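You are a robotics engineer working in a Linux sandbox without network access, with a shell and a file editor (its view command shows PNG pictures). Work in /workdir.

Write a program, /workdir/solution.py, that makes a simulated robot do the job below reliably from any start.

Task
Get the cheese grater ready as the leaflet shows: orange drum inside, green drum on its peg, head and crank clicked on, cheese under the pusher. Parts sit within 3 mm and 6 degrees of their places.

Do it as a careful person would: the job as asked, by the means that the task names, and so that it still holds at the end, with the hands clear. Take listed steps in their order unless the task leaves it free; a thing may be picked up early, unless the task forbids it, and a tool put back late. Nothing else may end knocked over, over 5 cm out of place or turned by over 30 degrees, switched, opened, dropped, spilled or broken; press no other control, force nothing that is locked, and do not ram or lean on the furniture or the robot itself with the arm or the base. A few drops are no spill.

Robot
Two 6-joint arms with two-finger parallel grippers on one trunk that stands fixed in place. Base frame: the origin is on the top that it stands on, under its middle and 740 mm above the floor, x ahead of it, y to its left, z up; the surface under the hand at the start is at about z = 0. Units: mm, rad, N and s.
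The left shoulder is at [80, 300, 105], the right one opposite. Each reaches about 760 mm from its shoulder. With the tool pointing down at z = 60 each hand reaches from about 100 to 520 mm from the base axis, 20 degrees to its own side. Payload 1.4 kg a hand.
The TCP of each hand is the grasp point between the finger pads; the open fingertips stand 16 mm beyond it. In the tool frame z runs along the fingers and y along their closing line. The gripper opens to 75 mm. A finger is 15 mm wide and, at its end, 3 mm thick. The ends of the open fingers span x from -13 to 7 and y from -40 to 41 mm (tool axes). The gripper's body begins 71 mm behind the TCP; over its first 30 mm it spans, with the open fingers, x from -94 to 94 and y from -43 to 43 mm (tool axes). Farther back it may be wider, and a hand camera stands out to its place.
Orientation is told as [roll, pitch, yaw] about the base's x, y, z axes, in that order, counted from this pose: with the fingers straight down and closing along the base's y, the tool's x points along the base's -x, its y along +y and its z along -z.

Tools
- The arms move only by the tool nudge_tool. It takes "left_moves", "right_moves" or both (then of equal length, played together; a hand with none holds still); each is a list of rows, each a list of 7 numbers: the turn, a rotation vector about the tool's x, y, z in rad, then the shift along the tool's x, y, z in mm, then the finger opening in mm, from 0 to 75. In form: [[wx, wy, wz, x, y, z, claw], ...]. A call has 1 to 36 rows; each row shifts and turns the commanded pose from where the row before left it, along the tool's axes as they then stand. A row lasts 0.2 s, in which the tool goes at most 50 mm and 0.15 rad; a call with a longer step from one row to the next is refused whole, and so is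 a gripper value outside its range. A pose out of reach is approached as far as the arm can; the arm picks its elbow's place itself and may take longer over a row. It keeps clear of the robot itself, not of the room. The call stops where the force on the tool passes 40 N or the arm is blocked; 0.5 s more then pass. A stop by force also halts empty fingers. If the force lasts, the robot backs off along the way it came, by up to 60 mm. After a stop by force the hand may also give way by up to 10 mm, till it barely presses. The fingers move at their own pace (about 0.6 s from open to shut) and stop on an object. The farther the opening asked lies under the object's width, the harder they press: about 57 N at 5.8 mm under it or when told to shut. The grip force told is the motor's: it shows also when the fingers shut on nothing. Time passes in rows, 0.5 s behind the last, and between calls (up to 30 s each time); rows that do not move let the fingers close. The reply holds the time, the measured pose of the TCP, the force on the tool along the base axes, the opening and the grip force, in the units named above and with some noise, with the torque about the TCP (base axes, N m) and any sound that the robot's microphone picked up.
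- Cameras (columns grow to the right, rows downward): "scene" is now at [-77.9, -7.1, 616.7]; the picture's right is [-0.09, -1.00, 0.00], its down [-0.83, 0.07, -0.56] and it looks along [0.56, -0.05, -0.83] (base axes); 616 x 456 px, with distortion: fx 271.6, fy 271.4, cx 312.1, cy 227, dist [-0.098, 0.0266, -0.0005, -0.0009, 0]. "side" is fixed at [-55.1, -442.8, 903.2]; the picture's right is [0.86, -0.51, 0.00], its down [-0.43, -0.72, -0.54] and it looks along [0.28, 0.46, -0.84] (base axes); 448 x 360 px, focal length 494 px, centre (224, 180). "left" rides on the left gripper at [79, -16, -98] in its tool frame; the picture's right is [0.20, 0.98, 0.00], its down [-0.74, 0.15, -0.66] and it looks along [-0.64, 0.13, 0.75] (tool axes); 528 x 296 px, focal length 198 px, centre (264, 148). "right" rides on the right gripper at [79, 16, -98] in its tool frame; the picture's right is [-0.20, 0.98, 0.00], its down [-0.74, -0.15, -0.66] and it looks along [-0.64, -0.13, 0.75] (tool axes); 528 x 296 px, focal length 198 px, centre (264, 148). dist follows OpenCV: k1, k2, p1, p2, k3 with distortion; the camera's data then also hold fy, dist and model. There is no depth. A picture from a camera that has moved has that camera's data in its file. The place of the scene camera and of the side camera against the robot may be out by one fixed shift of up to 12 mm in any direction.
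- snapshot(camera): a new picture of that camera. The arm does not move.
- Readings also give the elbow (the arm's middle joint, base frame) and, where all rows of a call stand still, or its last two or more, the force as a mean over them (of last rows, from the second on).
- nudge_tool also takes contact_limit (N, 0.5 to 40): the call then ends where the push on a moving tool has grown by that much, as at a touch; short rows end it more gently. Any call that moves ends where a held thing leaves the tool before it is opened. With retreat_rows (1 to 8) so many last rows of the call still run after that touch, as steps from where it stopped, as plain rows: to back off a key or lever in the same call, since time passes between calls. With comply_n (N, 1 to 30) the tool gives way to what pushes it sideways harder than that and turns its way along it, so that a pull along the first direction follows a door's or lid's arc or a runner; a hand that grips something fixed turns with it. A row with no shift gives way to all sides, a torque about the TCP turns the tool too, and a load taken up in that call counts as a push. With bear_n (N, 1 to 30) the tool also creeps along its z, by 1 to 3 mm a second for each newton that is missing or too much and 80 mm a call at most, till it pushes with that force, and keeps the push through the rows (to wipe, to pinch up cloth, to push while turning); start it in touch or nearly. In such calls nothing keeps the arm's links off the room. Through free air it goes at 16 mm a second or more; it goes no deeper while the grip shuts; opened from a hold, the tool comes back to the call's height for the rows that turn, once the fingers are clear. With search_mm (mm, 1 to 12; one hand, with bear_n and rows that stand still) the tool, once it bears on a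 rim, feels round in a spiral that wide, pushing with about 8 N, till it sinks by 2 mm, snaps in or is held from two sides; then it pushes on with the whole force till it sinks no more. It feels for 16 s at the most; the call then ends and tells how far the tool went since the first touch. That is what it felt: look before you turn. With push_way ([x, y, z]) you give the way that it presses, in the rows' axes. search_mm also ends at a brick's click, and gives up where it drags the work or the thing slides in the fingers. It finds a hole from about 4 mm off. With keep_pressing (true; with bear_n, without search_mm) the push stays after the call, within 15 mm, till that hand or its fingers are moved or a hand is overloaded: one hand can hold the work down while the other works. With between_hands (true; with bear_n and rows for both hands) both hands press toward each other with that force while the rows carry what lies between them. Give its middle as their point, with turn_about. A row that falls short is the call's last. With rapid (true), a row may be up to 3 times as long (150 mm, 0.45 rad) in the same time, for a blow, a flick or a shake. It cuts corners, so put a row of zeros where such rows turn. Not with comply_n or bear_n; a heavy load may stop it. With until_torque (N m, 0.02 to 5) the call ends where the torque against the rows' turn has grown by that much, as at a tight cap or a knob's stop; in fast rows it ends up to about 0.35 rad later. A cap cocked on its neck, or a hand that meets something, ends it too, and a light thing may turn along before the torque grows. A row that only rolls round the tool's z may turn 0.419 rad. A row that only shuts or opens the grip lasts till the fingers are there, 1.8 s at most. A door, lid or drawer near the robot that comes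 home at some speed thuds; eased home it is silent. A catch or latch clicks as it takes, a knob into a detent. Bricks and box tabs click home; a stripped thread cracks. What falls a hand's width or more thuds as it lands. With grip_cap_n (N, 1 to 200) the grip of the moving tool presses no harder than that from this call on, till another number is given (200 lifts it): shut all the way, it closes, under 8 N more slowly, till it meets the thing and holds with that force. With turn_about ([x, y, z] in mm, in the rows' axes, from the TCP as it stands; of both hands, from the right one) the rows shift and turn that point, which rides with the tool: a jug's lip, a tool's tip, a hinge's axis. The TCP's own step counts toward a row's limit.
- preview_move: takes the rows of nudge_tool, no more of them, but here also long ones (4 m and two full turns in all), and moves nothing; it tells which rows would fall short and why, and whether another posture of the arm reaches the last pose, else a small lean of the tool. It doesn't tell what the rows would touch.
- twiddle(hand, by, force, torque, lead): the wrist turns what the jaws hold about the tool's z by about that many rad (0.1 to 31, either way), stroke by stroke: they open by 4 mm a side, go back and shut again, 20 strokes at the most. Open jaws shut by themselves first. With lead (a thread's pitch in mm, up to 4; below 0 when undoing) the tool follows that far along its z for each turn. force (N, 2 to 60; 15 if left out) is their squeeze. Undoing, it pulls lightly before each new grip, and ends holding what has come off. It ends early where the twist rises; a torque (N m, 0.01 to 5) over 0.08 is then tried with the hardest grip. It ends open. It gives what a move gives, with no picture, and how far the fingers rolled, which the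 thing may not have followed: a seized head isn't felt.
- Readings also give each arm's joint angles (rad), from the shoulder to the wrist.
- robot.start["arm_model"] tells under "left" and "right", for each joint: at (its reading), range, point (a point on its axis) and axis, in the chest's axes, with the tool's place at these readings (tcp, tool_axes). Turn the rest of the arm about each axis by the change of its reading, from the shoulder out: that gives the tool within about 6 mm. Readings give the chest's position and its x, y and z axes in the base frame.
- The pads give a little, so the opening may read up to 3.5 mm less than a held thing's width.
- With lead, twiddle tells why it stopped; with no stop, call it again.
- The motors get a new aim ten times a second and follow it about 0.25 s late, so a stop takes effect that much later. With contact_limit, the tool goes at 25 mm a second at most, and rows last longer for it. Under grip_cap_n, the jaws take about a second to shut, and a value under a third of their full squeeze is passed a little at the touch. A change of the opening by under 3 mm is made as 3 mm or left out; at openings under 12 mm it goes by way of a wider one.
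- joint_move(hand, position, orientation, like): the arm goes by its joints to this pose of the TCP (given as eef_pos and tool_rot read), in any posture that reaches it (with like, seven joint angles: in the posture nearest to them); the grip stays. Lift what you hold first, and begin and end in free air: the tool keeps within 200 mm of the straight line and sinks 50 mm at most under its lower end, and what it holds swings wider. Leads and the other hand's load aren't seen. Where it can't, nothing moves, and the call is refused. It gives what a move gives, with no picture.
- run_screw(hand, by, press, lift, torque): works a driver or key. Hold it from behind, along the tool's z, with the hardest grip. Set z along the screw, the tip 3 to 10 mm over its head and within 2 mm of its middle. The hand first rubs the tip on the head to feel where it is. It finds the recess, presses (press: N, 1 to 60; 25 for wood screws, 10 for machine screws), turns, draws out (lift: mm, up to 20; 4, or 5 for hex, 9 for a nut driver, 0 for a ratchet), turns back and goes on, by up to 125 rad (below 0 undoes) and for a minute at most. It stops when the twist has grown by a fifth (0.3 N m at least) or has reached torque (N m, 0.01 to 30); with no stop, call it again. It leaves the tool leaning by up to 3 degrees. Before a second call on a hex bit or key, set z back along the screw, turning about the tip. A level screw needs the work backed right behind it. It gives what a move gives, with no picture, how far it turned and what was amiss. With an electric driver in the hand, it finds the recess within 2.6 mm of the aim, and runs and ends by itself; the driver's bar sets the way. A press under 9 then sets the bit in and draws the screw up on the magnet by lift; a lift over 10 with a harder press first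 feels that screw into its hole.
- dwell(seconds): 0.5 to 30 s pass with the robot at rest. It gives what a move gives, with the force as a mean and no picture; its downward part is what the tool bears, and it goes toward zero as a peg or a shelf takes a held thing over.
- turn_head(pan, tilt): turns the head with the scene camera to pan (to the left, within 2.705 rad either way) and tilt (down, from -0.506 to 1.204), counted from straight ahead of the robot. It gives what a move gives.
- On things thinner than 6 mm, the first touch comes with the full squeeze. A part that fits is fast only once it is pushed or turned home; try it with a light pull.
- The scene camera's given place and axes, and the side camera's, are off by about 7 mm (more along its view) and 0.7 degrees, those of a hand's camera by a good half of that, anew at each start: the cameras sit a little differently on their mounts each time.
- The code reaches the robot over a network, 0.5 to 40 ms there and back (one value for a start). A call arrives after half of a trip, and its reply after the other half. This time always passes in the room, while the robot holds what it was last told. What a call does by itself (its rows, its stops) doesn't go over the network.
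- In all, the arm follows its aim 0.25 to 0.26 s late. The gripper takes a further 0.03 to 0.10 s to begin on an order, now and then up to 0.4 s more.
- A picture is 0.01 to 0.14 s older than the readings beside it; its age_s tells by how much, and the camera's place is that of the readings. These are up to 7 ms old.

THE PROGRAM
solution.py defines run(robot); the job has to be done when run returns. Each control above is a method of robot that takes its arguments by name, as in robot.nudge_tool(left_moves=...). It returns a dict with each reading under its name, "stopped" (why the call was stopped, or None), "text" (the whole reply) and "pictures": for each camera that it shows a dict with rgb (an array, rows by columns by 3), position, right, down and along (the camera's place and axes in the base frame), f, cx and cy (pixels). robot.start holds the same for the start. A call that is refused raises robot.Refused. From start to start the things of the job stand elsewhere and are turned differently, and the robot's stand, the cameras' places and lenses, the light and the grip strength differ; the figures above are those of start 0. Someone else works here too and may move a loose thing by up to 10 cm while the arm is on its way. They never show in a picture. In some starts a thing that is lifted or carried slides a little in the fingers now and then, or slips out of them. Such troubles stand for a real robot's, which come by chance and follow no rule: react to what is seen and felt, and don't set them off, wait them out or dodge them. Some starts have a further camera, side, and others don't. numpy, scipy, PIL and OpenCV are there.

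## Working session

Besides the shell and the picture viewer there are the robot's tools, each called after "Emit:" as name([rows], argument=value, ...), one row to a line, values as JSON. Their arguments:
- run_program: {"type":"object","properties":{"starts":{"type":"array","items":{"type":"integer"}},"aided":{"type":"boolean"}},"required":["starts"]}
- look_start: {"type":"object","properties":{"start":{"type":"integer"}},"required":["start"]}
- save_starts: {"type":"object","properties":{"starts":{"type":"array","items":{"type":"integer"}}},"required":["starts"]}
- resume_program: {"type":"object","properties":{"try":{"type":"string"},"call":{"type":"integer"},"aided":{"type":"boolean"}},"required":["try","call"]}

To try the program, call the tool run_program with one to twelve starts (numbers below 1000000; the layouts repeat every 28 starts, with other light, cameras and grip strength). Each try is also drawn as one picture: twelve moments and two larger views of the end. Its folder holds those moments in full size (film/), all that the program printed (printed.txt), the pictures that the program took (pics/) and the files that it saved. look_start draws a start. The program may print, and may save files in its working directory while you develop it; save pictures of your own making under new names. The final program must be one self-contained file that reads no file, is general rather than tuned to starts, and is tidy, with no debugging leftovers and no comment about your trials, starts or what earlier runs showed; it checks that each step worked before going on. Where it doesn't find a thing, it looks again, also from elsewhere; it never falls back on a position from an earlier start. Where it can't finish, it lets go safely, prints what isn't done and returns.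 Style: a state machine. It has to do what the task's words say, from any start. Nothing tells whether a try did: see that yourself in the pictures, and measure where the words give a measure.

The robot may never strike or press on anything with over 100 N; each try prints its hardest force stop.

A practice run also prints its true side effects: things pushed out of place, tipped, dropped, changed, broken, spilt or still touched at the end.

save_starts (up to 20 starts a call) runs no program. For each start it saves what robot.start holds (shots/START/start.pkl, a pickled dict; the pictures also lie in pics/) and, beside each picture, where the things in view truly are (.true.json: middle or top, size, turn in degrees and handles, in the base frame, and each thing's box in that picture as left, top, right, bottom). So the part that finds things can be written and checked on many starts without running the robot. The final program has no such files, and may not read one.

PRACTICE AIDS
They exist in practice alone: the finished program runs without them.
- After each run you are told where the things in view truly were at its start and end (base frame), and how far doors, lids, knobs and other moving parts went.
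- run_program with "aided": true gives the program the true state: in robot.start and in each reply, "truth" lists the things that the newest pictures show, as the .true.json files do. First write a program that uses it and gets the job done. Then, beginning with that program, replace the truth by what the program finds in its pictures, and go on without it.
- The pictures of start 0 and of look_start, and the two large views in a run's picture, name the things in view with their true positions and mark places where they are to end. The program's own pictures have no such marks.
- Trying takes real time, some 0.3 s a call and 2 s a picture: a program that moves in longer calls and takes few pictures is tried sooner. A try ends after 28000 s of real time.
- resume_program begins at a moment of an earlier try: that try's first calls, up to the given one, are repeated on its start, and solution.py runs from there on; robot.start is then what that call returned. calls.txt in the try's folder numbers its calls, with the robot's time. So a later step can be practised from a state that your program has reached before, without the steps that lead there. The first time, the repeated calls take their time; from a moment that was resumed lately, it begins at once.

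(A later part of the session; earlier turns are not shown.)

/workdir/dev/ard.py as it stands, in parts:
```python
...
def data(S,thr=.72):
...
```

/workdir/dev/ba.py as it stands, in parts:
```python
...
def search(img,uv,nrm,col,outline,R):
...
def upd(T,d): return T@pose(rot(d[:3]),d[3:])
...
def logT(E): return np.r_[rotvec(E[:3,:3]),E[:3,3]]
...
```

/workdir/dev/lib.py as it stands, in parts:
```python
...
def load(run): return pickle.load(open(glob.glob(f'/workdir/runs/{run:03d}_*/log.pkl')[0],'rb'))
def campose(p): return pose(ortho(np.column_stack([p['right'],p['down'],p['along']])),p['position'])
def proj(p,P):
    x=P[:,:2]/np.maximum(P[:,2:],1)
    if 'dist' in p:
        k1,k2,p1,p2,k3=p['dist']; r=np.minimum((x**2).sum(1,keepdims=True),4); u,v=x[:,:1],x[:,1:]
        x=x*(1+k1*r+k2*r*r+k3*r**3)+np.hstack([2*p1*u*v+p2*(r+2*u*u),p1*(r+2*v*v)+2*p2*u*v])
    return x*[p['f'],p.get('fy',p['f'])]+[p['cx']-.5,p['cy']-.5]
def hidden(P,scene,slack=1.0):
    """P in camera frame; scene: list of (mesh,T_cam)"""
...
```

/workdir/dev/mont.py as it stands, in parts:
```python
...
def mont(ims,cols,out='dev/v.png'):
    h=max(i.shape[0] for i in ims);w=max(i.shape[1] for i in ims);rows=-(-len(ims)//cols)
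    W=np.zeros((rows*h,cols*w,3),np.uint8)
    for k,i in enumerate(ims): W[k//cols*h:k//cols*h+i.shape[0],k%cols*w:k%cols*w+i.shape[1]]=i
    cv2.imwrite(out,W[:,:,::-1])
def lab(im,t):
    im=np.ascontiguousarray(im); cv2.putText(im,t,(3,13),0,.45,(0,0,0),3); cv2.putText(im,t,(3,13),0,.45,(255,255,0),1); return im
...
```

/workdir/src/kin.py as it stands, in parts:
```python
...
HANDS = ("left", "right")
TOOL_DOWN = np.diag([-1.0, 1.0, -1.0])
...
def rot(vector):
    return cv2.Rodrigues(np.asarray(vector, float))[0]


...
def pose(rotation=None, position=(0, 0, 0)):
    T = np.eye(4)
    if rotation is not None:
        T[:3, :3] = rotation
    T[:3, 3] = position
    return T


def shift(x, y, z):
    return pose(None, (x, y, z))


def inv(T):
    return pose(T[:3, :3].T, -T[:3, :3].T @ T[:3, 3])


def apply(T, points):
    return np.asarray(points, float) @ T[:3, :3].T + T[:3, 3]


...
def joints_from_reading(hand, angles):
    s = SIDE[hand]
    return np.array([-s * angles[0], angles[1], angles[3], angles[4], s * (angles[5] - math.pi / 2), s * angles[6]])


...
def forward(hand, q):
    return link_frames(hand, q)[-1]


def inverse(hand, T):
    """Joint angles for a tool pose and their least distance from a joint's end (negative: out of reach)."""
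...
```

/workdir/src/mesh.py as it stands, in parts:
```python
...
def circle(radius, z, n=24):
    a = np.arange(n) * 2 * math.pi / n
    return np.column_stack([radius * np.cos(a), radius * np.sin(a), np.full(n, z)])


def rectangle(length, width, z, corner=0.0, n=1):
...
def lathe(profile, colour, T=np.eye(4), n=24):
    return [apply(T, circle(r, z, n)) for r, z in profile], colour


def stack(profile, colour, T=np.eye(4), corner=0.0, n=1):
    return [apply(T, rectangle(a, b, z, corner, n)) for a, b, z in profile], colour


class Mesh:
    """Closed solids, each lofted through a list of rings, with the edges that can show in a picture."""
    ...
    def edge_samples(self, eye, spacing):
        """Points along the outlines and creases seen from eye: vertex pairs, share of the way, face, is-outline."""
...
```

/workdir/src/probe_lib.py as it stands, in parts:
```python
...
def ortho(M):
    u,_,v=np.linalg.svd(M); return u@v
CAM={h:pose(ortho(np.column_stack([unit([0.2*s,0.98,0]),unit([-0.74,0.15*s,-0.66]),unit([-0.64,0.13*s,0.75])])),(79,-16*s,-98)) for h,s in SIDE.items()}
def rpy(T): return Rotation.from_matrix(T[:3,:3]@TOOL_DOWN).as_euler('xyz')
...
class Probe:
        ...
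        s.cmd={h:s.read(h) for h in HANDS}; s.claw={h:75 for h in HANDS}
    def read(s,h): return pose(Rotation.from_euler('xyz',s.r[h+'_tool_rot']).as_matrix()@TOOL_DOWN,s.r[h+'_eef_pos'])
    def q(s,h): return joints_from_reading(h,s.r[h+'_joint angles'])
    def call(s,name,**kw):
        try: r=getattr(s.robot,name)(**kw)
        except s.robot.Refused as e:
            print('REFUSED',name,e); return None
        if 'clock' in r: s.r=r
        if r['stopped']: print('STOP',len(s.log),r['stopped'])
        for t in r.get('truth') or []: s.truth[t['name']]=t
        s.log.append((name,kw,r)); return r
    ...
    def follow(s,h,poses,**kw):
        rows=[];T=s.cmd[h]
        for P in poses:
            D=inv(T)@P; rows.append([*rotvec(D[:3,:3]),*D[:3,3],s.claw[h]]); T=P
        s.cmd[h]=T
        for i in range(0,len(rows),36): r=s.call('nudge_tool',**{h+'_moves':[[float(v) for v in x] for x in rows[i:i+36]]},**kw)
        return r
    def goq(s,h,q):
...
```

Emit:
run_program(starts=[10])

```text
start 10: the program ran to its end; ended at 78 s after 60 calls; force stops 0; side effects: none; picture: runs/009_start10/film.png
truly, at the start (base frame, mm): grater stand middle [230.0, -100.0, 66.0], turned -121.0 degrees; catch cup middle [379.0, 119.0, 41.0], turned -88.0 degrees; coarse drum middle [221.0, 212.0, 73.0], turned -171.0 degrees; fine drum middle [423.0, -249.0, 73.0], turned 41.0 degrees; cheddar cube middle [462.0, -346.0, 30.0], turned 171.0 degrees; food pusher middle [436.0, 241.0, 44.0], turned -64.0 degrees; grater head middle [181.0, 117.0, 83.0], turned 92.0 degrees; grater crank middle [183.0, -302.0, 35.0], turned 11.0 degrees; short beech board middle [315.0, -74.0, 6.0], turned -88.0 degrees; cheese grater leaflet middle [598.0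, -55.0, 133.0], turned -91.0 degrees
truly, at the end (base frame, mm): grater stand middle [230.0, -100.0, 66.0], turned -121.0 degrees; catch cup middle [379.0, 119.0, 41.0], turned -88.0 degrees; coarse drum middle [221.0, 212.0, 73.0], turned -171.0 degrees; fine drum middle [423.0, -249.0, 73.0], turned 41.0 degrees; cheddar cube middle [462.0, -346.0, 30.0], turned 171.0 degrees; food pusher middle [436.0, 241.0, 44.0], turned -64.0 degrees; grater head middle [181.0, 117.0, 83.0], turned 92.0 degrees; grater crank middle [183.0, -302.0, 35.0], turned 11.0 degrees; short beech board middle [315.0, -74.0, 6.0], turned -88.0 degrees
```

```bash
cd /workdir && cat > dev/t.py <<'E'
from lib import *
L=load(9); ims=[]
for i,(n,k,r) in enumerate(L):
    if r.get('tag')=='grip 75' or (r.get('tag')=='grip 0' and len(ims)==1):
        p=r['pictures']['scene']; T=inv(campose(p))@forward('right',joints_from_reading('right',r['state']['right_joint angles']))
        im=(255*(p['rgb']/255.)**.55).astype(np.uint8); uv=proj(p,apply(T,[[0,0,0],[30,0,0],[0,30,0],[0,0,16],[-20,0,-90]])).astype(int)
        for a in range(3): cv2.line(im,uv[0],uv[a+1],[int(v) for v in 255*np.eye(3)[a]])
        ims.append(lab(cv2.getRectSubPix(im,(400,380),tuple(map(float,uv[4]))),str(i)))
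mont(ims,4)
E
python3 dev/t.py
```

```text
(no output)
```

View /workdir/dev/v.png

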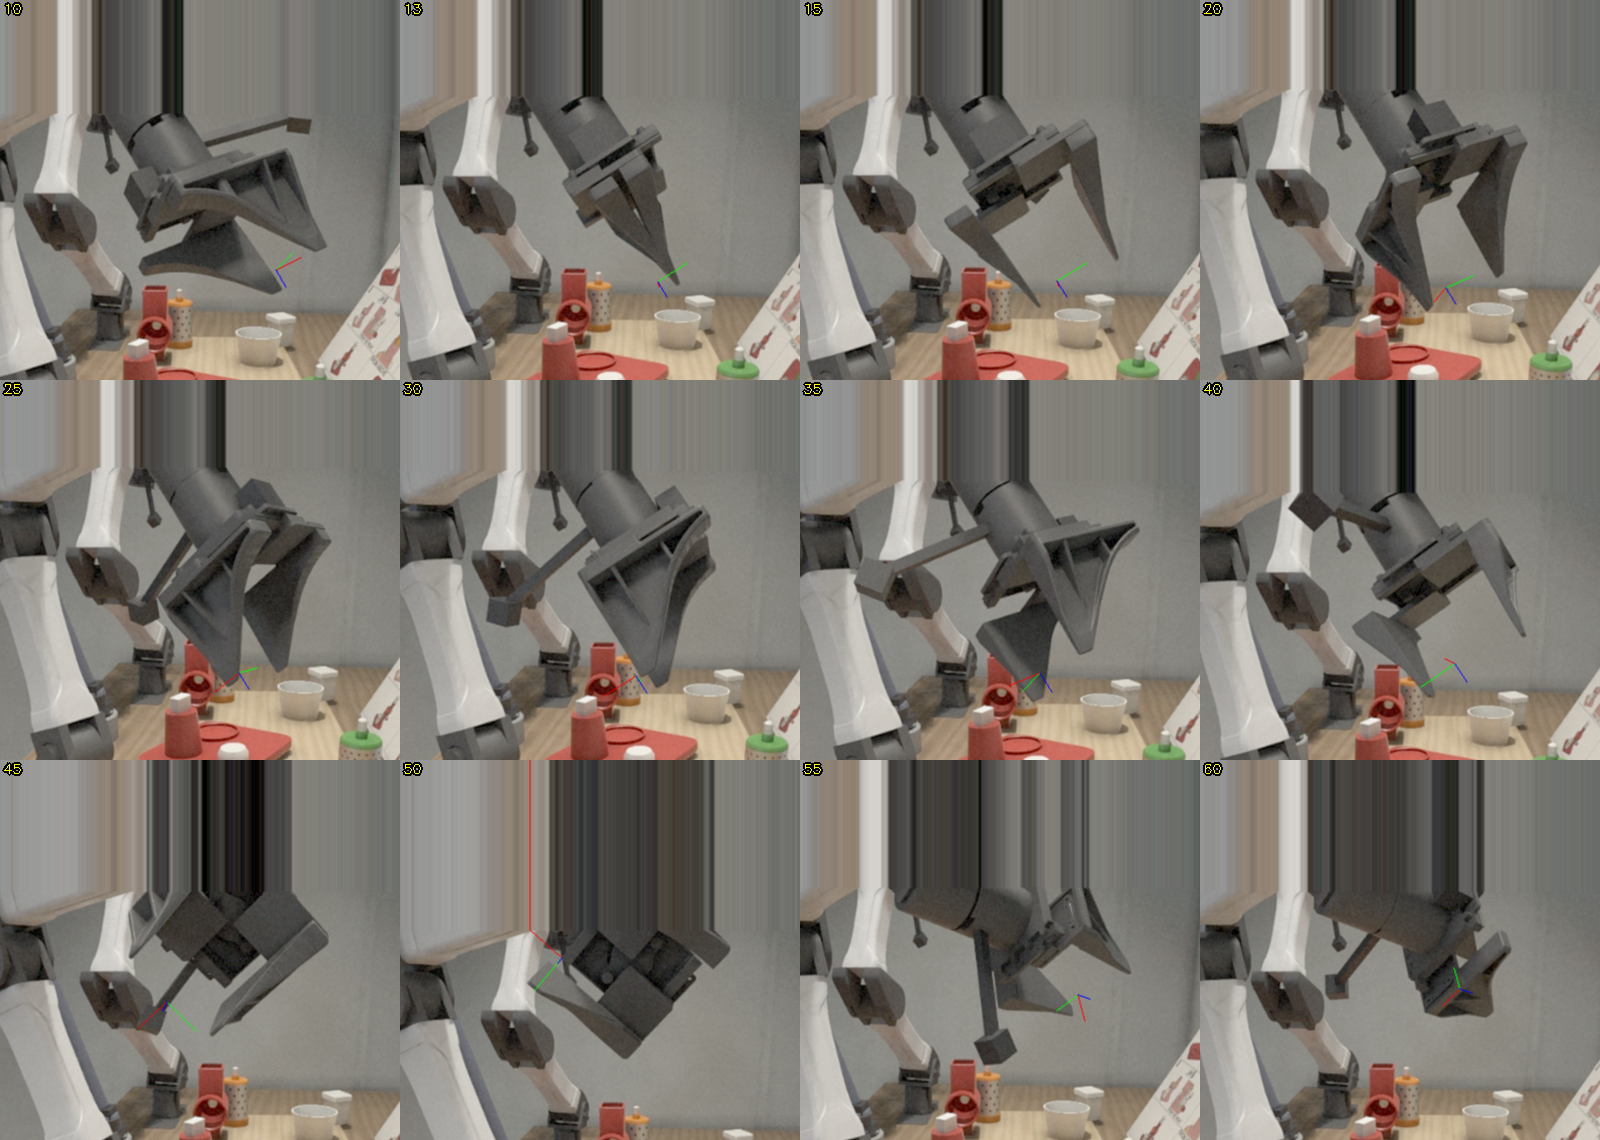

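```bash
cd /workdir && cat > dev/grip.py <<'E'
from ba import *
G=dict(z0=16,a0=-4,b0=3,t0=3,a1=-12,b1=4,t1=5,a2=-24,b2=5,t2=9,a3=-42,b3=5,t3=13,a4=-66,b4=5,t4=16,z5=-66,a5=-94,b5=5,t5=18,z6=-75,b6=3,
  rx0=-90,rx1=0,ry=42,rz0=-92,rz1=-80,mr=30,cx0=-45,cx1=0,cy=-40,cz0=-79,cz1=-72)
def gbuild(d,w):
    g=type('o',(),d); sol=[]
    secs=[(g.z6,g.a5,g.b6,g.t5),(g.z5,g.a5,g.b5,g.t5),(-55,g.a4,g.b4,g.t4),(-40,g.a3,g.b3,g.t3),(-20,g.a2,g.b2,g.t2),(0,g.a1,g.b1,g.t1),(g.z0,g.a0,g.b0,g.t0)]
    for s in (1,-1): sol.append(([rectangle(b-a,t,z)+[(a+b)/2,s*(w+t)/2,0] for z,a,b,t in secs],BLACK))
    sol.append(stack([(g.rx1-g.rx0,2*g.ry,g.rz0),(g.rx1-g.rx0,2*g.ry,g.rz1)],BLACK,shift((g.rx0+g.rx1)/2,0,0)))
    sol.append(lathe([(g.mr,-195),(g.mr,g.rz0)],BLACK,shift(-44,0,0)))
    return Mesh(sol)
V=[];X_={}
for n,k,r in load(9):
    if r.get('tag','').startswith('grip'):
        p=dict(r['pictures']['scene']); q=joints_from_reading('right',r['state']['right_joint angles']); key=len(V)//2
        p.update(w=r['state']['right_grip_width'],key=key,q=q,own=False); X_[key]=[inv(forward('right',q))@campose(p)]*2; V.append(p)
for n,k,r in load(8):
    if r.get('tag','').startswith('own'):
        h,p=list(r['pictures'].items())[0]; p=dict(p); st=r['state']; T=pose(Rotation.from_euler('xyz',st[h+'_tool_rot']).as_matrix()@TOOL_DOWN,st[h+'_eef_pos'])
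        p.update(w=st[h+'_grip_width'],key=h,own=True); C=inv(T)@campose(p); X_[h]=[C,C]; V.append(p)
def samp(v,m,sp=3):
    T=inv(X_[v['key']][0]); e,t,f,o=m.edge_samples(inv(T)[:3,3],sp/v['f']); A,B=apply(T,m.vertices[e[:,0]]),apply(T,m.vertices[e[:,1]]); P=A+(B-A)*t[:,None]; uv=proj(v,P);H,W=v['rgb'].shape[:2]
    k=(P[:,2]>10)&(uv[:,0]>3)&(uv[:,0]<W-4)&(uv[:,1]>3)&(uv[:,1]<H-4); k[k]=~hidden(P[k],[(m,T)])
    d=(B-A)[k]; d/=np.linalg.norm(d,axis=1,keepdims=True); tan=proj(v,P[k]+.1*d)-uv[k]; tan/=np.linalg.norm(tan,axis=1,keepdims=True)
    return T,e[k],t[k],P[k],uv[k],tan[:,::-1]*[-1,1],o[k]
def gstep(R,shape):
    keys=list(G); n=len(keys); ix={k:n+6*i+np.arange(6) for i,k in enumerate(X_)}; N=n+6*len(X_); H=np.zeros((N,N)); g=np.zeros(N); H[range(n),range(n)]=2 if shape else 1e6; H[0,0]=1e6
    for k,(C,C0) in X_.items():
        w=1/np.array([.006]*3+[2.5]*3 if k in HANDS else [.03]*3+[8]*3)**2; H[ix[k],ix[k]]+=w; g[ix[k]]-=w*logT(C0@inv(C))
    cache={}
    for v in V:
        w=round(v['w'])
        if w not in cache:
            m=gbuild(G,w); cache[w]=m,[(gbuild({**G,k:G[k]+.01},w).vertices-m.vertices)/.01 if shape else 0*m.vertices for k in keys]
        m,dV=cache[w]; T,e,t,P,uv,nr,o=samp(v,m); r,c=search(v['rgb'].astype(np.float32),uv,nr,np.full(len(P),BLACK),o,R); sig=max(.6,R/4); w=c/(1+(r/sig)**2)/sig**2/4*np.where(o,1,.1)
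        J=np.column_stack([((proj(v,P+.01*a)-uv)*nr).sum(1)/.01 for a in np.eye(3)])@T[:3,:3]; Po=apply(inv(T),P)
        if v['own']: w*=Po[:,2]>-68
        A=np.column_stack([(J*(dv[e[:,0]]*(1-t[:,None])+dv[e[:,1]]*t[:,None])).sum(1) for dv in dV]+[np.cross(Po,J),J]); i=np.r_[range(n),ix[v['key']]]
        H[np.ix_(i,i)]+=A.T@(A*w[:,None]); g[i]+=A.T@(w*r)
    x=np.linalg.solve(H,g)
    for i,k in enumerate(keys): G[k]+=x[i]
    for k in X_: X_[k][0]=inv(upd(inv(X_[k][0]),x[ix[k]]))
for R in (22,22,18,14,10,10,7): gstep(R,False)
for R in (10,10,7,7,5,5,4,4,3,3,3): gstep(R,True)
print({k:round(float(v),1) for k,v in G.items()})
for h in HANDS: print(h,logT(inv(X_[h][1])@X_[h][0])*([57.3]*3+[1]*3)); print(np.array2string(X_[h][1],precision=4))
ims=[]
for i in (1,3,9,13,22,24,28,31):
    v=V[i]; im=(255*(v['rgb']/255.)**.55).astype(np.uint8); T,e,t,P,uv,nr,o=samp(v,gbuild(G,v['w']),2)
    for a,b in uv.round().astype(int): im[b,a]=(0,255,255)
    ims.append(cv2.getRectSubPix(im,(400,296),(float(np.clip(uv[:,0].mean(),200,400))//1+.5,147.5)))
mont(ims,4)
E
export OMP_NUM_THREADS=1; python3 dev/grip.py
```

```text
{'z0': 16.0, 'a0': -2.6, 'b0': 2.1, 't0': 1.1, 'a1': -15.6, 'b1': 4.4, 't1': 1.8, 'a2': -27.8, 'b2': 3.7, 't2': 5.5, 'a3': -42.4, 'b3': 4.6, 't3': 12.6, 'a4': -66.6, 'b4': 4.8, 't4': 16.8, 'z5': -64.8, 'a5': -92.8, 'b5': 4.4, 't5': 17.8, 'z6': -73.4, 'b6': 2.5, 'rx0': -89.5, 'rx1': -1.3, 'ry': 38.9, 'rz0': -90.8, 'rz1': -79.3, 'mr': 30.4, 'cx0': -45.0, 'cx1': 0.0, 'cy': -40.0, 'cz0': -79.0, 'cz1': -72.0}
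left [ 0.1  -0.23 -0.68 -1.34 -1.57 -0.43]
[[  0.202   -0.7383  -0.6435  78.772 ]
 [  0.9794   0.1503   0.135  -16.9018]
 [ -0.003   -0.6575   0.7535 -98.2356]
 [  0.       0.       0.       1.    ]]
right [ 0.44  0.02  0.18 -2.12  9.58 -2.44]
[[ -0.2034  -0.7383  -0.6431  78.7805]
 [  0.9791  -0.155   -0.1317  17.21  ]
 [ -0.0025  -0.6564   0.7544 -97.4173]
 [  0.       0.       0.       1.    ]]
```

View /workdir/dev/v.png

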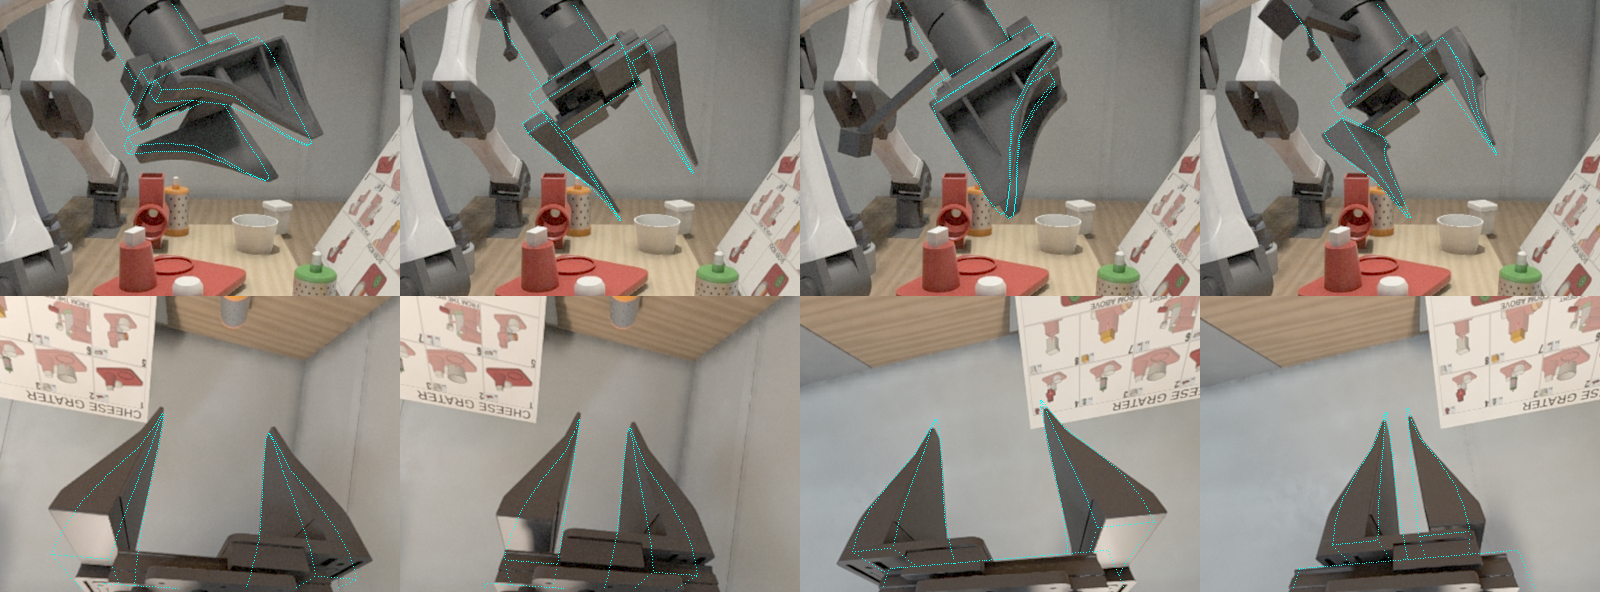

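```bash
cd /workdir && python3 - <<'E'
s=open('dev/grip.py').read()
s=s.replace("G=dict(z0=16,a0=-4,b0=3,t0=3,a1=-12,b1=4,t1=5,a2=-24,b2=5,t2=9,a3=-42,b3=5,t3=13,a4=-66,b4=5,t4=16,z5=-66,a5=-94,b5=5,t5=18,z6=-75,b6=3,","G=dict(z0=16,a0=-3,b0=5,t0=2.5,a1=-14,b1=6,t1=5.5,a2=-27,b2=6,t2=10,a3=-42,b3=6,t3=14,a4=-66,b4=7,t4=17,z5=-62,a5=-92,b5=7,t5=18,z6=-75,b6=6,i0=0,i1=.3,i2=1,i3=2,i4=3,i5=3,")
s=s.replace("for s in (1,-1): sol.append(([rectangle(b-a,t,z)+[(a+b)/2,s*(w+t)/2,0] for z,a,b,t in secs],BLACK))","for s in (1,-1): sol.append(([rectangle(b-a,t,z)+[(a+b)/2,s*((w+t)/2+i),0] for (z,a,b,t),i in zip(secs,(g.i5,g.i5,g.i4,g.i3,g.i2,g.i1,g.i0))],BLACK))")
s=s.replace("def samp(","""for sn in range(28):
    st=pickle.load(open(f'shots/{sn}/start.pkl','rb'))
    for h in HANDS:
        p=dict(st['pictures'][h]); p.update(w=75,key=(h,sn),own=True); T=pose(Rotation.from_euler('xyz',st[h+'_tool_rot']).as_matrix()@TOOL_DOWN,st[h+'_eef_pos']); C=inv(T)@campose(p); X_[h,sn]=[C,C]; V.append(p)
for h in HANDS:
    A=np.array([X_[h,sn][1] for sn in range(28)]); print(h,np.array2string(A.mean(0)[:3],precision=4),A.std(0)[:3,3],{v['f'] for v in V if v['own']})
    for k in [h]+[(h,sn) for sn in range(28)]: X_[k]=[pose(ortho(A.mean(0)[:3,:3]),A.mean(0)[:3,3])]*2
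def samp(""").replace("if k in HANDS else","if not isinstance(k,int) else").replace("[.006]*3+[2.5]*3","[.005]*3+[2]*3").replace("; print(np.array2string(X_[h][1],precision=4))","; A=np.array([logT(inv(X_[h,k][1])@X_[h,k][0])*([57.3]*3+[1]*3) for k in range(28)]); print(A.mean(0),A.std(0),A[[0,13,14,26]])").replace("for R in (10,10,7,7,5,5,4,4,3,3,3)","for R in (14,14,10,10,7,7,5,5,4,4,3,3,3)")
open('dev/grip.py','w').write(s)
E
export OMP_NUM_THREADS=1; python3 dev/grip.py
```

```text
left [[  0.2027  -0.7385  -0.6431  78.6485]
 [  0.9792   0.1529   0.1332 -16.2893]
 [ -0.0001  -0.6567   0.7541 -98.4035]] [0.36 0.31 0.21] {197.5}
right [[ -0.2031  -0.7384  -0.643   78.6666]
 [  0.9792  -0.1533  -0.1332  16.289 ]
 [ -0.0002  -0.6567   0.7542 -97.347 ]] [0.66 0.61 0.18] {197.5}
{'z0': 16.0, 'a0': -2.8, 'b0': 4.7, 't0': 3.0, 'a1': -14.2, 'b1': 7.5, 't1': 4.4, 'a2': -33.1, 'b2': 8.0, 't2': 7.4, 'a3': -49.0, 'b3': 8.2, 't3': 15.2, 'a4': -67.8, 'b4': 6.8, 't4': 21.1, 'z5': -61.0, 'a5': -90.5, 'b5': 6.0, 't5': 18.4, 'z6': -72.9, 'b6': 6.2, 'i0': 0.2, 'i1': -0.7, 'i2': 0.6, 'i3': 1.4, 'i4': 2.8, 'i5': 5.0, 'rx0': -89.2, 'rx1': -0.8, 'ry': 41.3, 'rz0': -88.0, 'rz1': -79.7, 'mr': 33.1, 'cx0': -45.0, 'cx1': 0.0, 'cy': -40.0, 'cz0': -79.0, 'cz1': -72.0}
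left [ 0.14 -0.12 -0.28 -2.3   0.91  0.12]
[ 0.01  0.   -0.02 -0.37  0.06  0.39] [0.07 0.08 0.13 2.02 2.33 3.9 ] [[-0.04 -0.04 -0.24 -0.69 -1.95 -2.88]
 [ 0.01  0.16  0.28  1.25 -2.05  8.33]
 [ 0.08 -0.06 -0.09 -2.33  0.92 -0.52]
 [ 0.03  0.1  -0.06 -1.61 -0.85  1.2 ]]
right [ 0.16  0.1   0.2  -2.06  0.81 -0.02]
[ 0.02  0.04  0.08 -0.74  0.42 -1.  ] [0.06 0.06 0.12 2.14 2.18 3.7 ] [[-0.    0.01  0.03 -1.71 -2.08  2.16]
 [ 0.04  0.02  0.02 -2.9   1.74 -1.86]
 [ 0.11  0.02  0.15 -1.99  0.73 -0.02]
 [ 0.05  0.13  0.25  0.84  2.55 -5.83]]
```

View /workdir/dev/v.png

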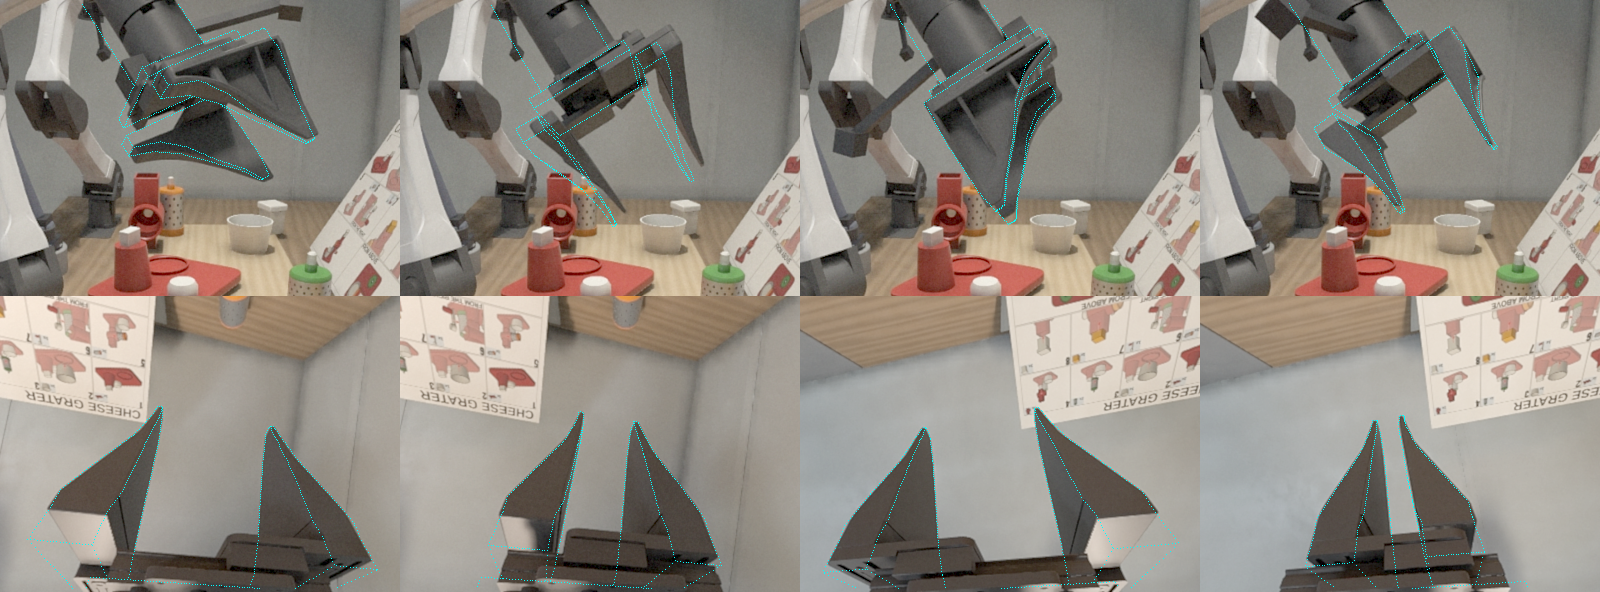

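```bash
cd /workdir
cat > src/probe2.py <<'E'

def run(robot):
    p=Probe(robot); p.free=lambda *a:True; data=[]
    try:
        for h in HANDS:
            q=p.q(h); q[1]-=.35; p.follow(h,[forward(h,p.q(h)+(q-p.q(h))*t) for t in np.linspace(0,1,7)[1:]])
        for h,q0 in (('right',np.array([-.2,-.2,1.5,1.1,.7,1.5])),('left',np.array([.1,.35,.9,1.3,-.3,-.5]))):
            p.goq(h,q0); q=q0.copy()
            def rec(): data.append((h,q.copy(),p.q(h),inverse(h,p.read(h))[0],p.r[h+'_ft_force']))
            rec(); p.call('dwell',seconds=3); rec()
            for d in [.005]*9+[-.005]*12+[.03,.002,.002,0,-.04,-.002,-.002]:
                q+=d; p.follow(h,[forward(h,q)]); rec()
            p.call('dwell',seconds=5); rec()
            for d,n in ((.1,10),(-.1,10),(.1,3),(-.1,3)):
                a=q.copy(); q+=d*np.array([1,-1,1,1,1,1])*.7; p.follow(h,[forward(h,a+(q-a)*t) for t in np.linspace(0,1,n+1)[1:]]); rec()
    finally: pickle.dump(data,open('log.pkl','wb'))
E
cat src/kin.py src/probe_lib.py src/probe2.py > solution.py; sed -i "s/^        D=inv(s.cmd\[h\])@s.read(h); print.*/        pass/; s/^        print('pic'.*/        pass/; s/^    print('cands'.*/    pass/" solution.py
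```

```text
(no output)
```

Emit:
run_program(starts=[13,18], aided=true)

```text
start 13: the program ran to its end; ended at 81 s after 72 calls; force stops 0; side effects: none; picture: runs/010_start13/film.png
truly, at the start (base frame, mm): grater stand middle [296.0, -148.0, 66.0], turned -89.0 degrees; catch cup middle [354.0, 61.0, 41.0], turned 103.0 degrees; coarse drum middle [275.0, 172.0, 73.0], turned 126.0 degrees; fine drum middle [361.0, -344.0, 73.0], turned -93.0 degrees; cheddar cube middle [366.0, -467.0, 30.0], turned 99.0 degrees; food pusher middle [416.0, 279.0, 21.0], turned -3.0 degrees; grater head middle [187.0, 6.0, 83.0], turned -12.0 degrees; grater crank middle [247.0, -345.0, 35.0], turned -125.0 degrees; short beech board middle [316.0, -147.0, 6.0], turned -89.0 degrees; cheese grater leaflet middle [601.0, -185.0, 133.0], turned -85.0 degrees
truly, at the end (base frame, mm): grater stand middle [296.0, -148.0, 66.0], turned -89.0 degrees; catch cup middle [354.0, 61.0, 41.0], turned 103.0 degrees; coarse drum middle [275.0, 172.0, 73.0], turned 126.0 degrees; fine drum middle [361.0, -344.0, 73.0], turned -93.0 degrees; cheddar cube middle [366.0, -467.0, 30.0], turned 99.0 degrees; food pusher middle [416.0, 279.0, 21.0], turned -3.0 degrees; grater head middle [187.0, 6.0, 83.0], turned -12.0 degrees; grater crank middle [247.0, -345.0, 35.0], turned -125.0 degrees; cheese grater leaflet middle [601.0, -185.0, 133.0], turned -85.0 degrees; short beech board middle [316.0, -147.0, 6.0], turned -89.0 degrees
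REFUSED nudge_tool row 1 steps farther than a row can; nothing moved

start 18: the program ran to its end; ended at 81 s after 72 calls; force stops 0; side effects: none; picture: runs/010_start18/film.png
truly, at the start (base frame, mm): grater stand middle [277.0, -169.0, 66.0], turned -90.0 degrees; catch cup middle [352.0, 21.0, 41.0], turned 148.0 degrees; coarse drum middle [295.0, 202.0, 73.0], turned -37.0 degrees; fine drum middle [449.0, -280.0, 73.0], turned 85.0 degrees; cheddar cube middle [326.0, -322.0, 30.0], turned 147.0 degrees; food pusher middle [446.0, 140.0, 44.0], turned 60.0 degrees; grater head middle [203.0, 61.0, 83.0], turned 57.0 degrees; grater crank middle [251.0, -359.0, 35.0], turned 50.0 degrees; short beech board middle [335.0, -125.0, 6.0], turned -90.0 degrees; cheese grater leaflet middle [598.0, -95.0, 133.0], turned -91.0 degrees
truly, at the end (base frame, mm): grater stand middle [277.0, -169.0, 66.0], turned -90.0 degrees; catch cup middle [352.0, 21.0, 41.0], turned 148.0 degrees; coarse drum middle [295.0, 202.0, 73.0], turned -37.0 degrees; fine drum middle [449.0, -280.0, 73.0], turned 85.0 degrees; cheddar cube middle [326.0, -322.0, 30.0], turned 147.0 degrees; food pusher middle [446.0, 140.0, 44.0], turned 60.0 degrees; grater head middle [203.0, 61.0, 83.0], turned 57.0 degrees; grater crank middle [251.0, -359.0, 35.0], turned 50.0 degrees; cheese grater leaflet middle [598.0, -95.0, 133.0], turned -91.0 degrees; short beech board middle [335.0, -125.0, 6.0], turned -90.0 degrees
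REFUSED nudge_tool row 1 steps farther than a row can; nothing moved
```

```bash
cd /workdir && cat > dev/t.py <<'E'
from lib import *
W=np.full((880,1500,3),255,np.uint8); row=0
for f in sorted(glob.glob('runs/010_*/log.pkl')):
    d=pickle.load(open(f,'rb'))
    for h in ('right','left'):
        C,Q,Q2=[np.array([x[k] for x in d if x[0]==h]) for k in (1,2,3)]
        print(h,'noise',(Q-Q2).std(0)*1000,'up',(C-Q)[8:11].mean(0)*1000,'down',(C-Q)[20:23].mean(0)*1000); print(((C-Q)[-4:]*1000).round().tolist())
        for j in range(6):
            for A,c in ((C,(0,0,255)),(Q,(255,0,0))):
                P=np.column_stack([j*250+10+np.arange(31)*7.5,row*220+160-(A[:31,j]-C[0,j])*2500]).astype(int); cv2.polylines(W,[P],False,c)
                for p in P: cv2.circle(W,p,2,c,-1)
        row+=1
mont([W],1)
E
python3 dev/t.py
```

```text
right noise [0.94 1.03 1.52 1.55 1.05 1.12] up [0.   5.   4.   4.33 9.87 9.  ] down [ -1.67 -13.33  -4.    -9.    -5.8   -7.  ]
[[2.0, -9.0, 6.0, 11.0, 14.0, 9.0], [-3.0, 4.0, -9.0, -9.0, -9.0, -5.0], [4.0, -16.0, 21.0, 2.0, 8.0, 9.0], [-5.0, -5.0, 5.0, -18.0, -4.0, -9.0]]
left noise [0.75 1.11 2.13 1.55 1.22 0.81] up [ 1.67 13.67 -3.67  9.    9.13  9.67] down [ -4.67 -13.67  -8.33 -10.33  -5.87  -5.33]
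[[-28.0, -59.0, -18.0, -46.0, -44.0, -40.0], [-44.0, -40.0, -34.0, -60.0, -49.0, -45.0], [-30.0, -57.0, -17.0, -44.0, -33.0, -36.0], [-44.0, -24.0, -60.0, -44.0, -53.0, -47.0]]
right noise [0.97 0.96 1.18 1.48 1.08 1.2 ] up [ 3.    6.    3.33  5.67 10.87  4.  ] down [ -1.33  -9.33  -6.67 -12.    -9.13  -9.  ]
[[6.0, -14.0, 14.0, 4.0, 8.0, 4.0], [-5.0, 4.0, -10.0, -4.0, -9.0, -5.0], [4.0, -9.0, 13.0, 2.0, 10.0, 2.0], [-9.0, 4.0, -7.0, -11.0, -4.0, -7.0]]
left noise [0.66 1.06 1.92 1.37 1.05 0.78] up [ 5.33 16.   -1.    8.    6.46  5.  ] down [ -2.   -12.    -3.67  -7.33  -6.87  -6.67]
[[-28.0, -59.0, -22.0, -41.0, -40.0, -36.0], [-44.0, -29.0, -47.0, -51.0, -47.0, -50.0], [-28.0, -52.0, -25.0, -48.0, -45.0, -38.0], [-42.0, -22.0, -57.0, -50.0, -51.0, -47.0]]
```

View /workdir/dev/v.png

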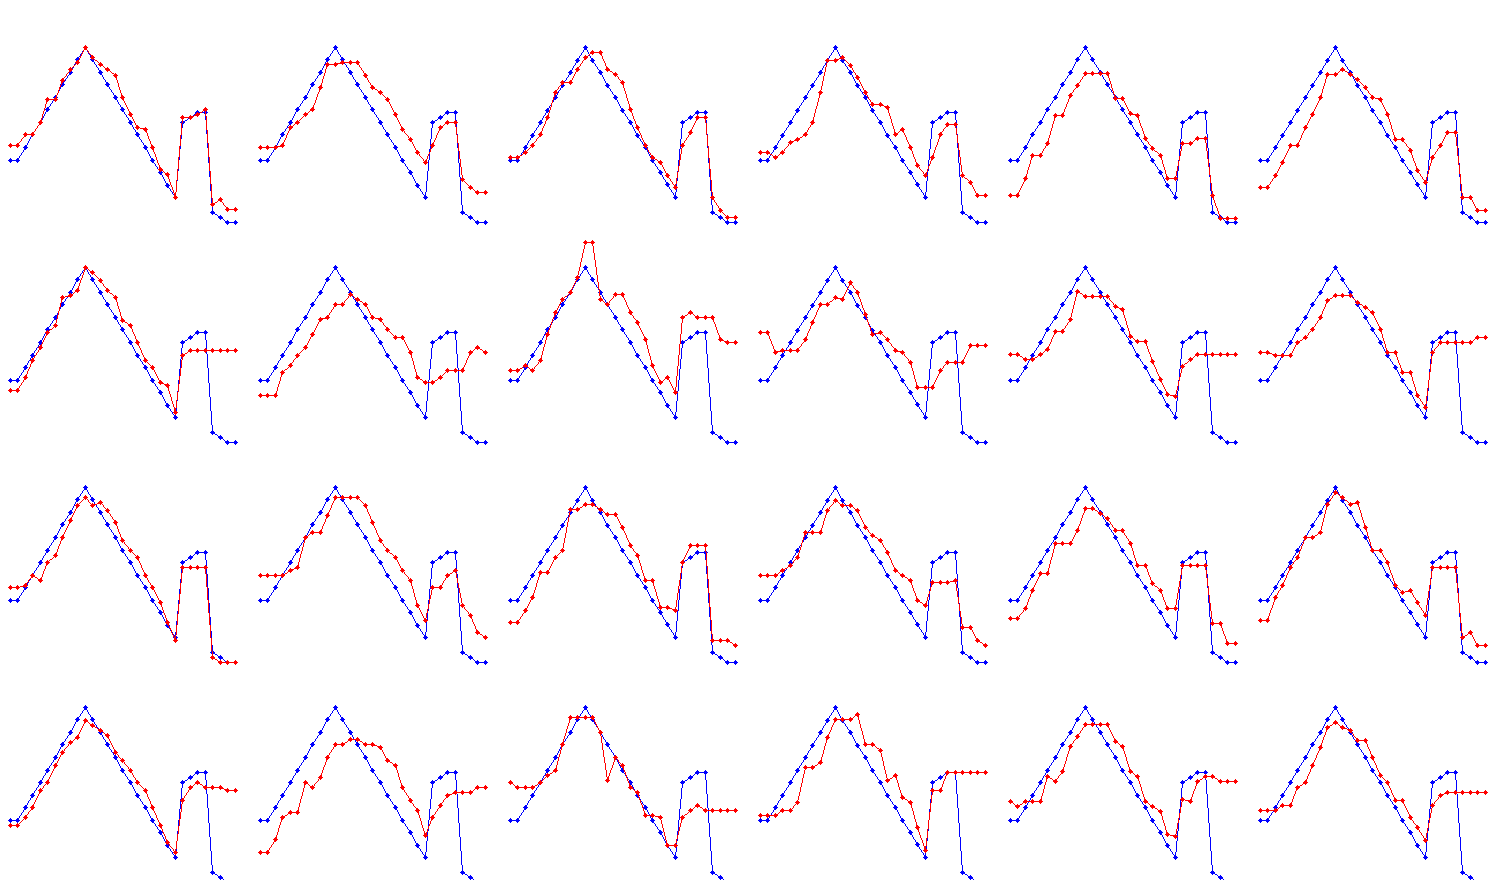

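```bash
cd /workdir && cat > src/probe2.py <<'E'

def run(robot):
    p=Probe(robot); p.free=lambda *a:True; data=[]; rng=np.random.default_rng(0)
    DB=np.array([.004,.011,.005,.009,.008,.007])
    try:
        for h in HANDS:
            q=p.q(h); q[1]-=.35; p.follow(h,[forward(h,p.q(h)+(q-p.q(h))*t) for t in np.linspace(0,1,7)[1:]])
        for h,q0 in (('right',np.array([-.2,-.2,1.5,1.1,.7,1.5])),('left',np.array([-.3,.15,1.1,1.3,-.5,1.2]))):
            p.goq(h,q0); T0=forward(h,q0)
            p.call('joint_move',hand=h,position=T0[:3,3].tolist(),orientation=rpy(T0).tolist())
            for k in range(30):
                T=T0@pose(rot(rng.normal(size=3)*.03),rng.normal(size=3)*10); q=inverse(h,T)[0]; a=inverse(h,p.cmd[h])[0]; mode=k%5
                path=[a+(q-a)*t for t in np.linspace(0,1,5)[1:]]; sg=np.sign(q-p.q(h)); errs=[]
                def go(path):
                    p.follow(h,[forward(h,x) for x in path]); errs.append(np.r_[p.read(h)[:3,3]-T[:3,3],p.q(h)-q])
                alt=np.array([1,1,-1,1,1,1])
                if mode==0: go(path)
                if mode==1: go([x+sg*DB for x in path])
                if mode==2: go(path+[q+alt*DB*m*(-1)**i for i,m in enumerate(np.linspace(3,.5,12))]+[q])
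                if mode==3: go(path+[q+alt*DB*m*(-1)**(i//2) for i,m in enumerate(np.linspace(2.5,.5,20))]+[q])
                if mode==4: go(path+[q+alt*.01*m*(-1)**i for i,m in enumerate(np.linspace(4,.5,24))]+[q])
                c=inverse(h,p.cmd[h])[0]
                for it in range(4):
                    if mode in (0,1):
                        Tc=forward(h,c); Tc[:3,3]-=errs[-1][:3]*(1 if mode==0 else .6); c=inverse(h,Tc)[0]; go([c])
                    elif it<2:
                        Tc=forward(h,c); Tc[:3,3]-=errs[-1][:3]*.7; c=inverse(h,Tc)[0]
                        if mode==2: go([c+alt*DB*m*(-1)**i for i,m in enumerate(np.linspace(3,.5,12))]+[c])
                        if mode==3: go([c+alt*DB*m*(-1)**(i//2) for i,m in enumerate(np.linspace(2.5,.5,20))]+[c])
                        if mode==4: go([c+alt*.01*m*(-1)**i for i,m in enumerate(np.linspace(4,.5,24))]+[c])
                data.append((h,mode,errs))
    finally: pickle.dump(data,open('log.pkl','wb'))
E
cat src/kin.py src/probe_lib.py src/probe2.py > solution.py; sed -i "s/^        D=inv(s.cmd\[h\])@s.read(h); print.*/        pass/; s/^        print('pic'.*/        pass/; s/^    print('cands'.*/    pass/" solution.py
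```

```text
(no output)
```

Emit:
run_program(starts=[18], aided=true)

```text
start 18: the program ran to its end; ended at 204 s after 234 calls; force stops 4, the hardest at 61 N; side effects: none; picture: runs/011_start18/film.png
truly, at the start (base frame, mm): grater stand middle [277.0, -169.0, 66.0], turned -90.0 degrees; catch cup middle [352.0, 21.0, 41.0], turned 148.0 degrees; coarse drum middle [295.0, 202.0, 73.0], turned -37.0 degrees; fine drum middle [449.0, -280.0, 73.0], turned 85.0 degrees; cheddar cube middle [326.0, -322.0, 30.0], turned 147.0 degrees; food pusher middle [446.0, 140.0, 44.0], turned 60.0 degrees; grater head middle [203.0, 61.0, 83.0], turned 57.0 degrees; grater crank middle [251.0, -359.0, 35.0], turned 50.0 degrees; short beech board middle [335.0, -125.0, 6.0], turned -90.0 degrees; cheese grater leaflet middle [598.0, -95.0, 133.0], turned -91.0 degrees
truly, at the end (base frame, mm): grater stand middle [278.0, -170.0, 66.0], turned -90.0 degrees; catch cup middle [353.0, 20.0, 41.0], turned 148.0 degrees; coarse drum middle [249.0, 224.0, 73.0], turned -68.0 degrees; fine drum middle [449.0, -281.0, 73.0], turned 85.0 degrees; cheddar cube middle [326.0, -323.0, 30.0], turned 147.0 degrees; food pusher middle [506.0, 135.0, 36.0], turned 69.0 degrees; grater head middle [204.0, 61.0, 83.0], turned 56.0 degrees; grater crank middle [251.0, -359.0, 35.0], turned 50.0 degrees; short beech board middle [336.0, -126.0, 6.0], turned -90.0 degrees; cheese grater leaflet middle [598.0, -95.0, 133.0], turned -91.0 degrees
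er than a row can; nothing moved
REFUSED nudge_tool row 1 steps farther than a row can; nothing moved
REFUSED nudge_tool row 1 steps farther than a row can; nothing moved
REFUSED nudge_tool row 1 steps farther than a row can; nothing moved
REFUSED nudge_tool row 6 steps farther than a row can; nothing moved
REFUSED nudge_tool row 1 steps farther than a row can; nothing moved
REFUSED nudge_tool row 1 steps farther than a row can; nothing moved
REFUSED nudge_tool row 1 steps farther than a row can; nothing moved
REFUSED nudge_tool row 1 steps farther than a row can; nothing moved
REFUSED nudge_tool row 1 steps farther than a row can; nothing moved
REFUSED nudge_tool row 1 steps farther than a row can; nothing moved
REFUSED nudge_tool row 1 steps farther than a row can; nothing moved
REFUSED nudge_tool row 1 steps farther than a row can; nothing moved
REFUSED nudge_tool row 1 steps farther than a row can; nothing moved
REFUSED nudge_tool row 1 steps farther than a row can; nothing moved
REFUSED nudge_tool row 1 steps farther than a row can; nothing moved
REFUSED nudge_tool row 1 steps farther than a row can; nothing moved
REFUSED nudge_tool row 6 steps farther than a row can; nothing moved
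REFUSED nudge_tool row 1 steps farther than a row can; nothing moved
REFUSED nudge_tool row 2 steps farther than a row can; nothing moved
STOP 90 stopped in row 4 (left hand): the force on the tool passed its limit at 61 N (the readings are from after the stop); the commanded pose is now the measured one
REFUSED nudge_tool row 1 steps farther than a row can; nothing moved
STOP 94 stopped in row 3 (left hand): the force on the tool passed its limit at 40 N (the readings are from after the stop); the commanded pose is now the measured one
REFUSED nudge_tool row 1 steps farther than a row can; nothing moved
STOP 98 stopped in row 4 (left hand): the force on the tool passed its limit at 40 N (the readings are from after the stop); the commanded pose is now the measured one
REFUSED nudge_tool row 1 steps farther than a row can; nothing moved
STOP 100 stopped in row 5 (left hand): the force on the tool passed its limit at 46 N (the readings are from after the stop); the commanded pose is now the measured one
REFUSED nudge_tool row 1 steps farther than a row can; nothing moved
REFUSED nudge_tool row 6 steps farther than a row can; nothing moved
REFUSED nudge_tool row 1 steps farther than a row can; nothing moved
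REFUSED nudge_tool row 2 steps farther than a row can; nothing moved
```

```bash
cd /workdir; cat > dev/t.py <<'E'
from lib import *
d=load(11)
for h in HANDS:
  for m in range(5):
    E=np.array([e for hh,mm,e in d if hh==h and mm==m])
    print(h,m,'rms mm by iter',np.sqrt((E[:,:,:3]**2).sum(2).mean(0)),'mean0',E[:,0,:3].mean(0),'joint sd',(E[:,0,3:].std(0)*1000).round(1),'mean',(E[:,0,3:].mean(0)*1000).round(1))
E
python3 dev/t.py
```

```text
left 0 rms mm by iter [189.22 188.75 186.16 185.38 185.53] mean0 [  12.02    1.38 -136.15] joint sd [ 53.5 117.1 478.  437.8 112.9  65. ] mean [  31.5  118.2  399.9 -417.7  -73.5  -53.8]
left 1 rms mm by iter [200.99 200.7  197.09 191.86 191.49] mean0 [  12.81    8.59 -150.75] joint sd [ 62.8 145.8 527.  449.8  99.2  86.3] mean [  61.5   88.6  519.4 -507.4 -106.2  -76.5]
left 2 rms mm by iter [206.85 206.54 198.62] mean0 [   0.63    9.91 -159.47] joint sd [ 54.1 107.9 544.  448.4  81.3  87.9] mean [  55.7   43.7  602.4 -544.9  -99.   -81.5]
left 3 rms mm by iter [223.41 223.18 222.62] mean0 [  12.6     7.26 -175.7 ] joint sd [ 53.8  82.9 557.1 509.   96.6  67.3] mean [  54.6   93.2  628.4 -638.8 -102.7  -55. ]
left 4 rms mm by iter [222.68 222.68 222.68] mean0 [  -3.24   15.85 -180.11] joint sd [ 52.9 156.5 469.2 409.1  72.6  85.2] mean [  72.2   15.6  731.4 -623.1 -115.1  -79.8]
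right 0 rms mm by iter [256.14 256.14 256.15 255.37 253.78] mean0 [-12.41 171.69 -62.12] joint sd [590.9 248.5 142.3 256.2 515.7 407.4] mean [ 621.7  211.3   43.9 -293.5 -572.8 -423.7]
right 1 rms mm by iter [257.2  256.7  256.54 256.52 256.51] mean0 [-27.02 178.53 -79.34] joint sd [567.6 194.4 201.8 300.7 507.4 415. ] mean [ 693.6  183.1  144.1 -346.8 -649.4 -459.2]
right 2 rms mm by iter [263.92 263.14 263.06] mean0 [-28.18 186.05 -76.8 ] joint sd [600.7 199.7 195.7 301.8 532.9 412. ] mean [ 726.9  172.2  144.5 -350.9 -677.4 -457.1]
right 3 rms mm by iter [294.76 294.08 294.02] mean0 [-26.25 218.29 -81.06] joint sd [619.3 174.3 121.4 299.9 537.9 441.6] mean [ 789.2  254.5   88.6 -379.4 -708.6 -524.4]
right 4 rms mm by iter [297.97 297.97 297.97] mean0 [-34.87 227.47 -76.27] joint sd [578.7 207.1 210.1 244.3 513.5 387.4] mean [ 844.4  225.3   82.4 -365.6 -782.3 -582.9]
```

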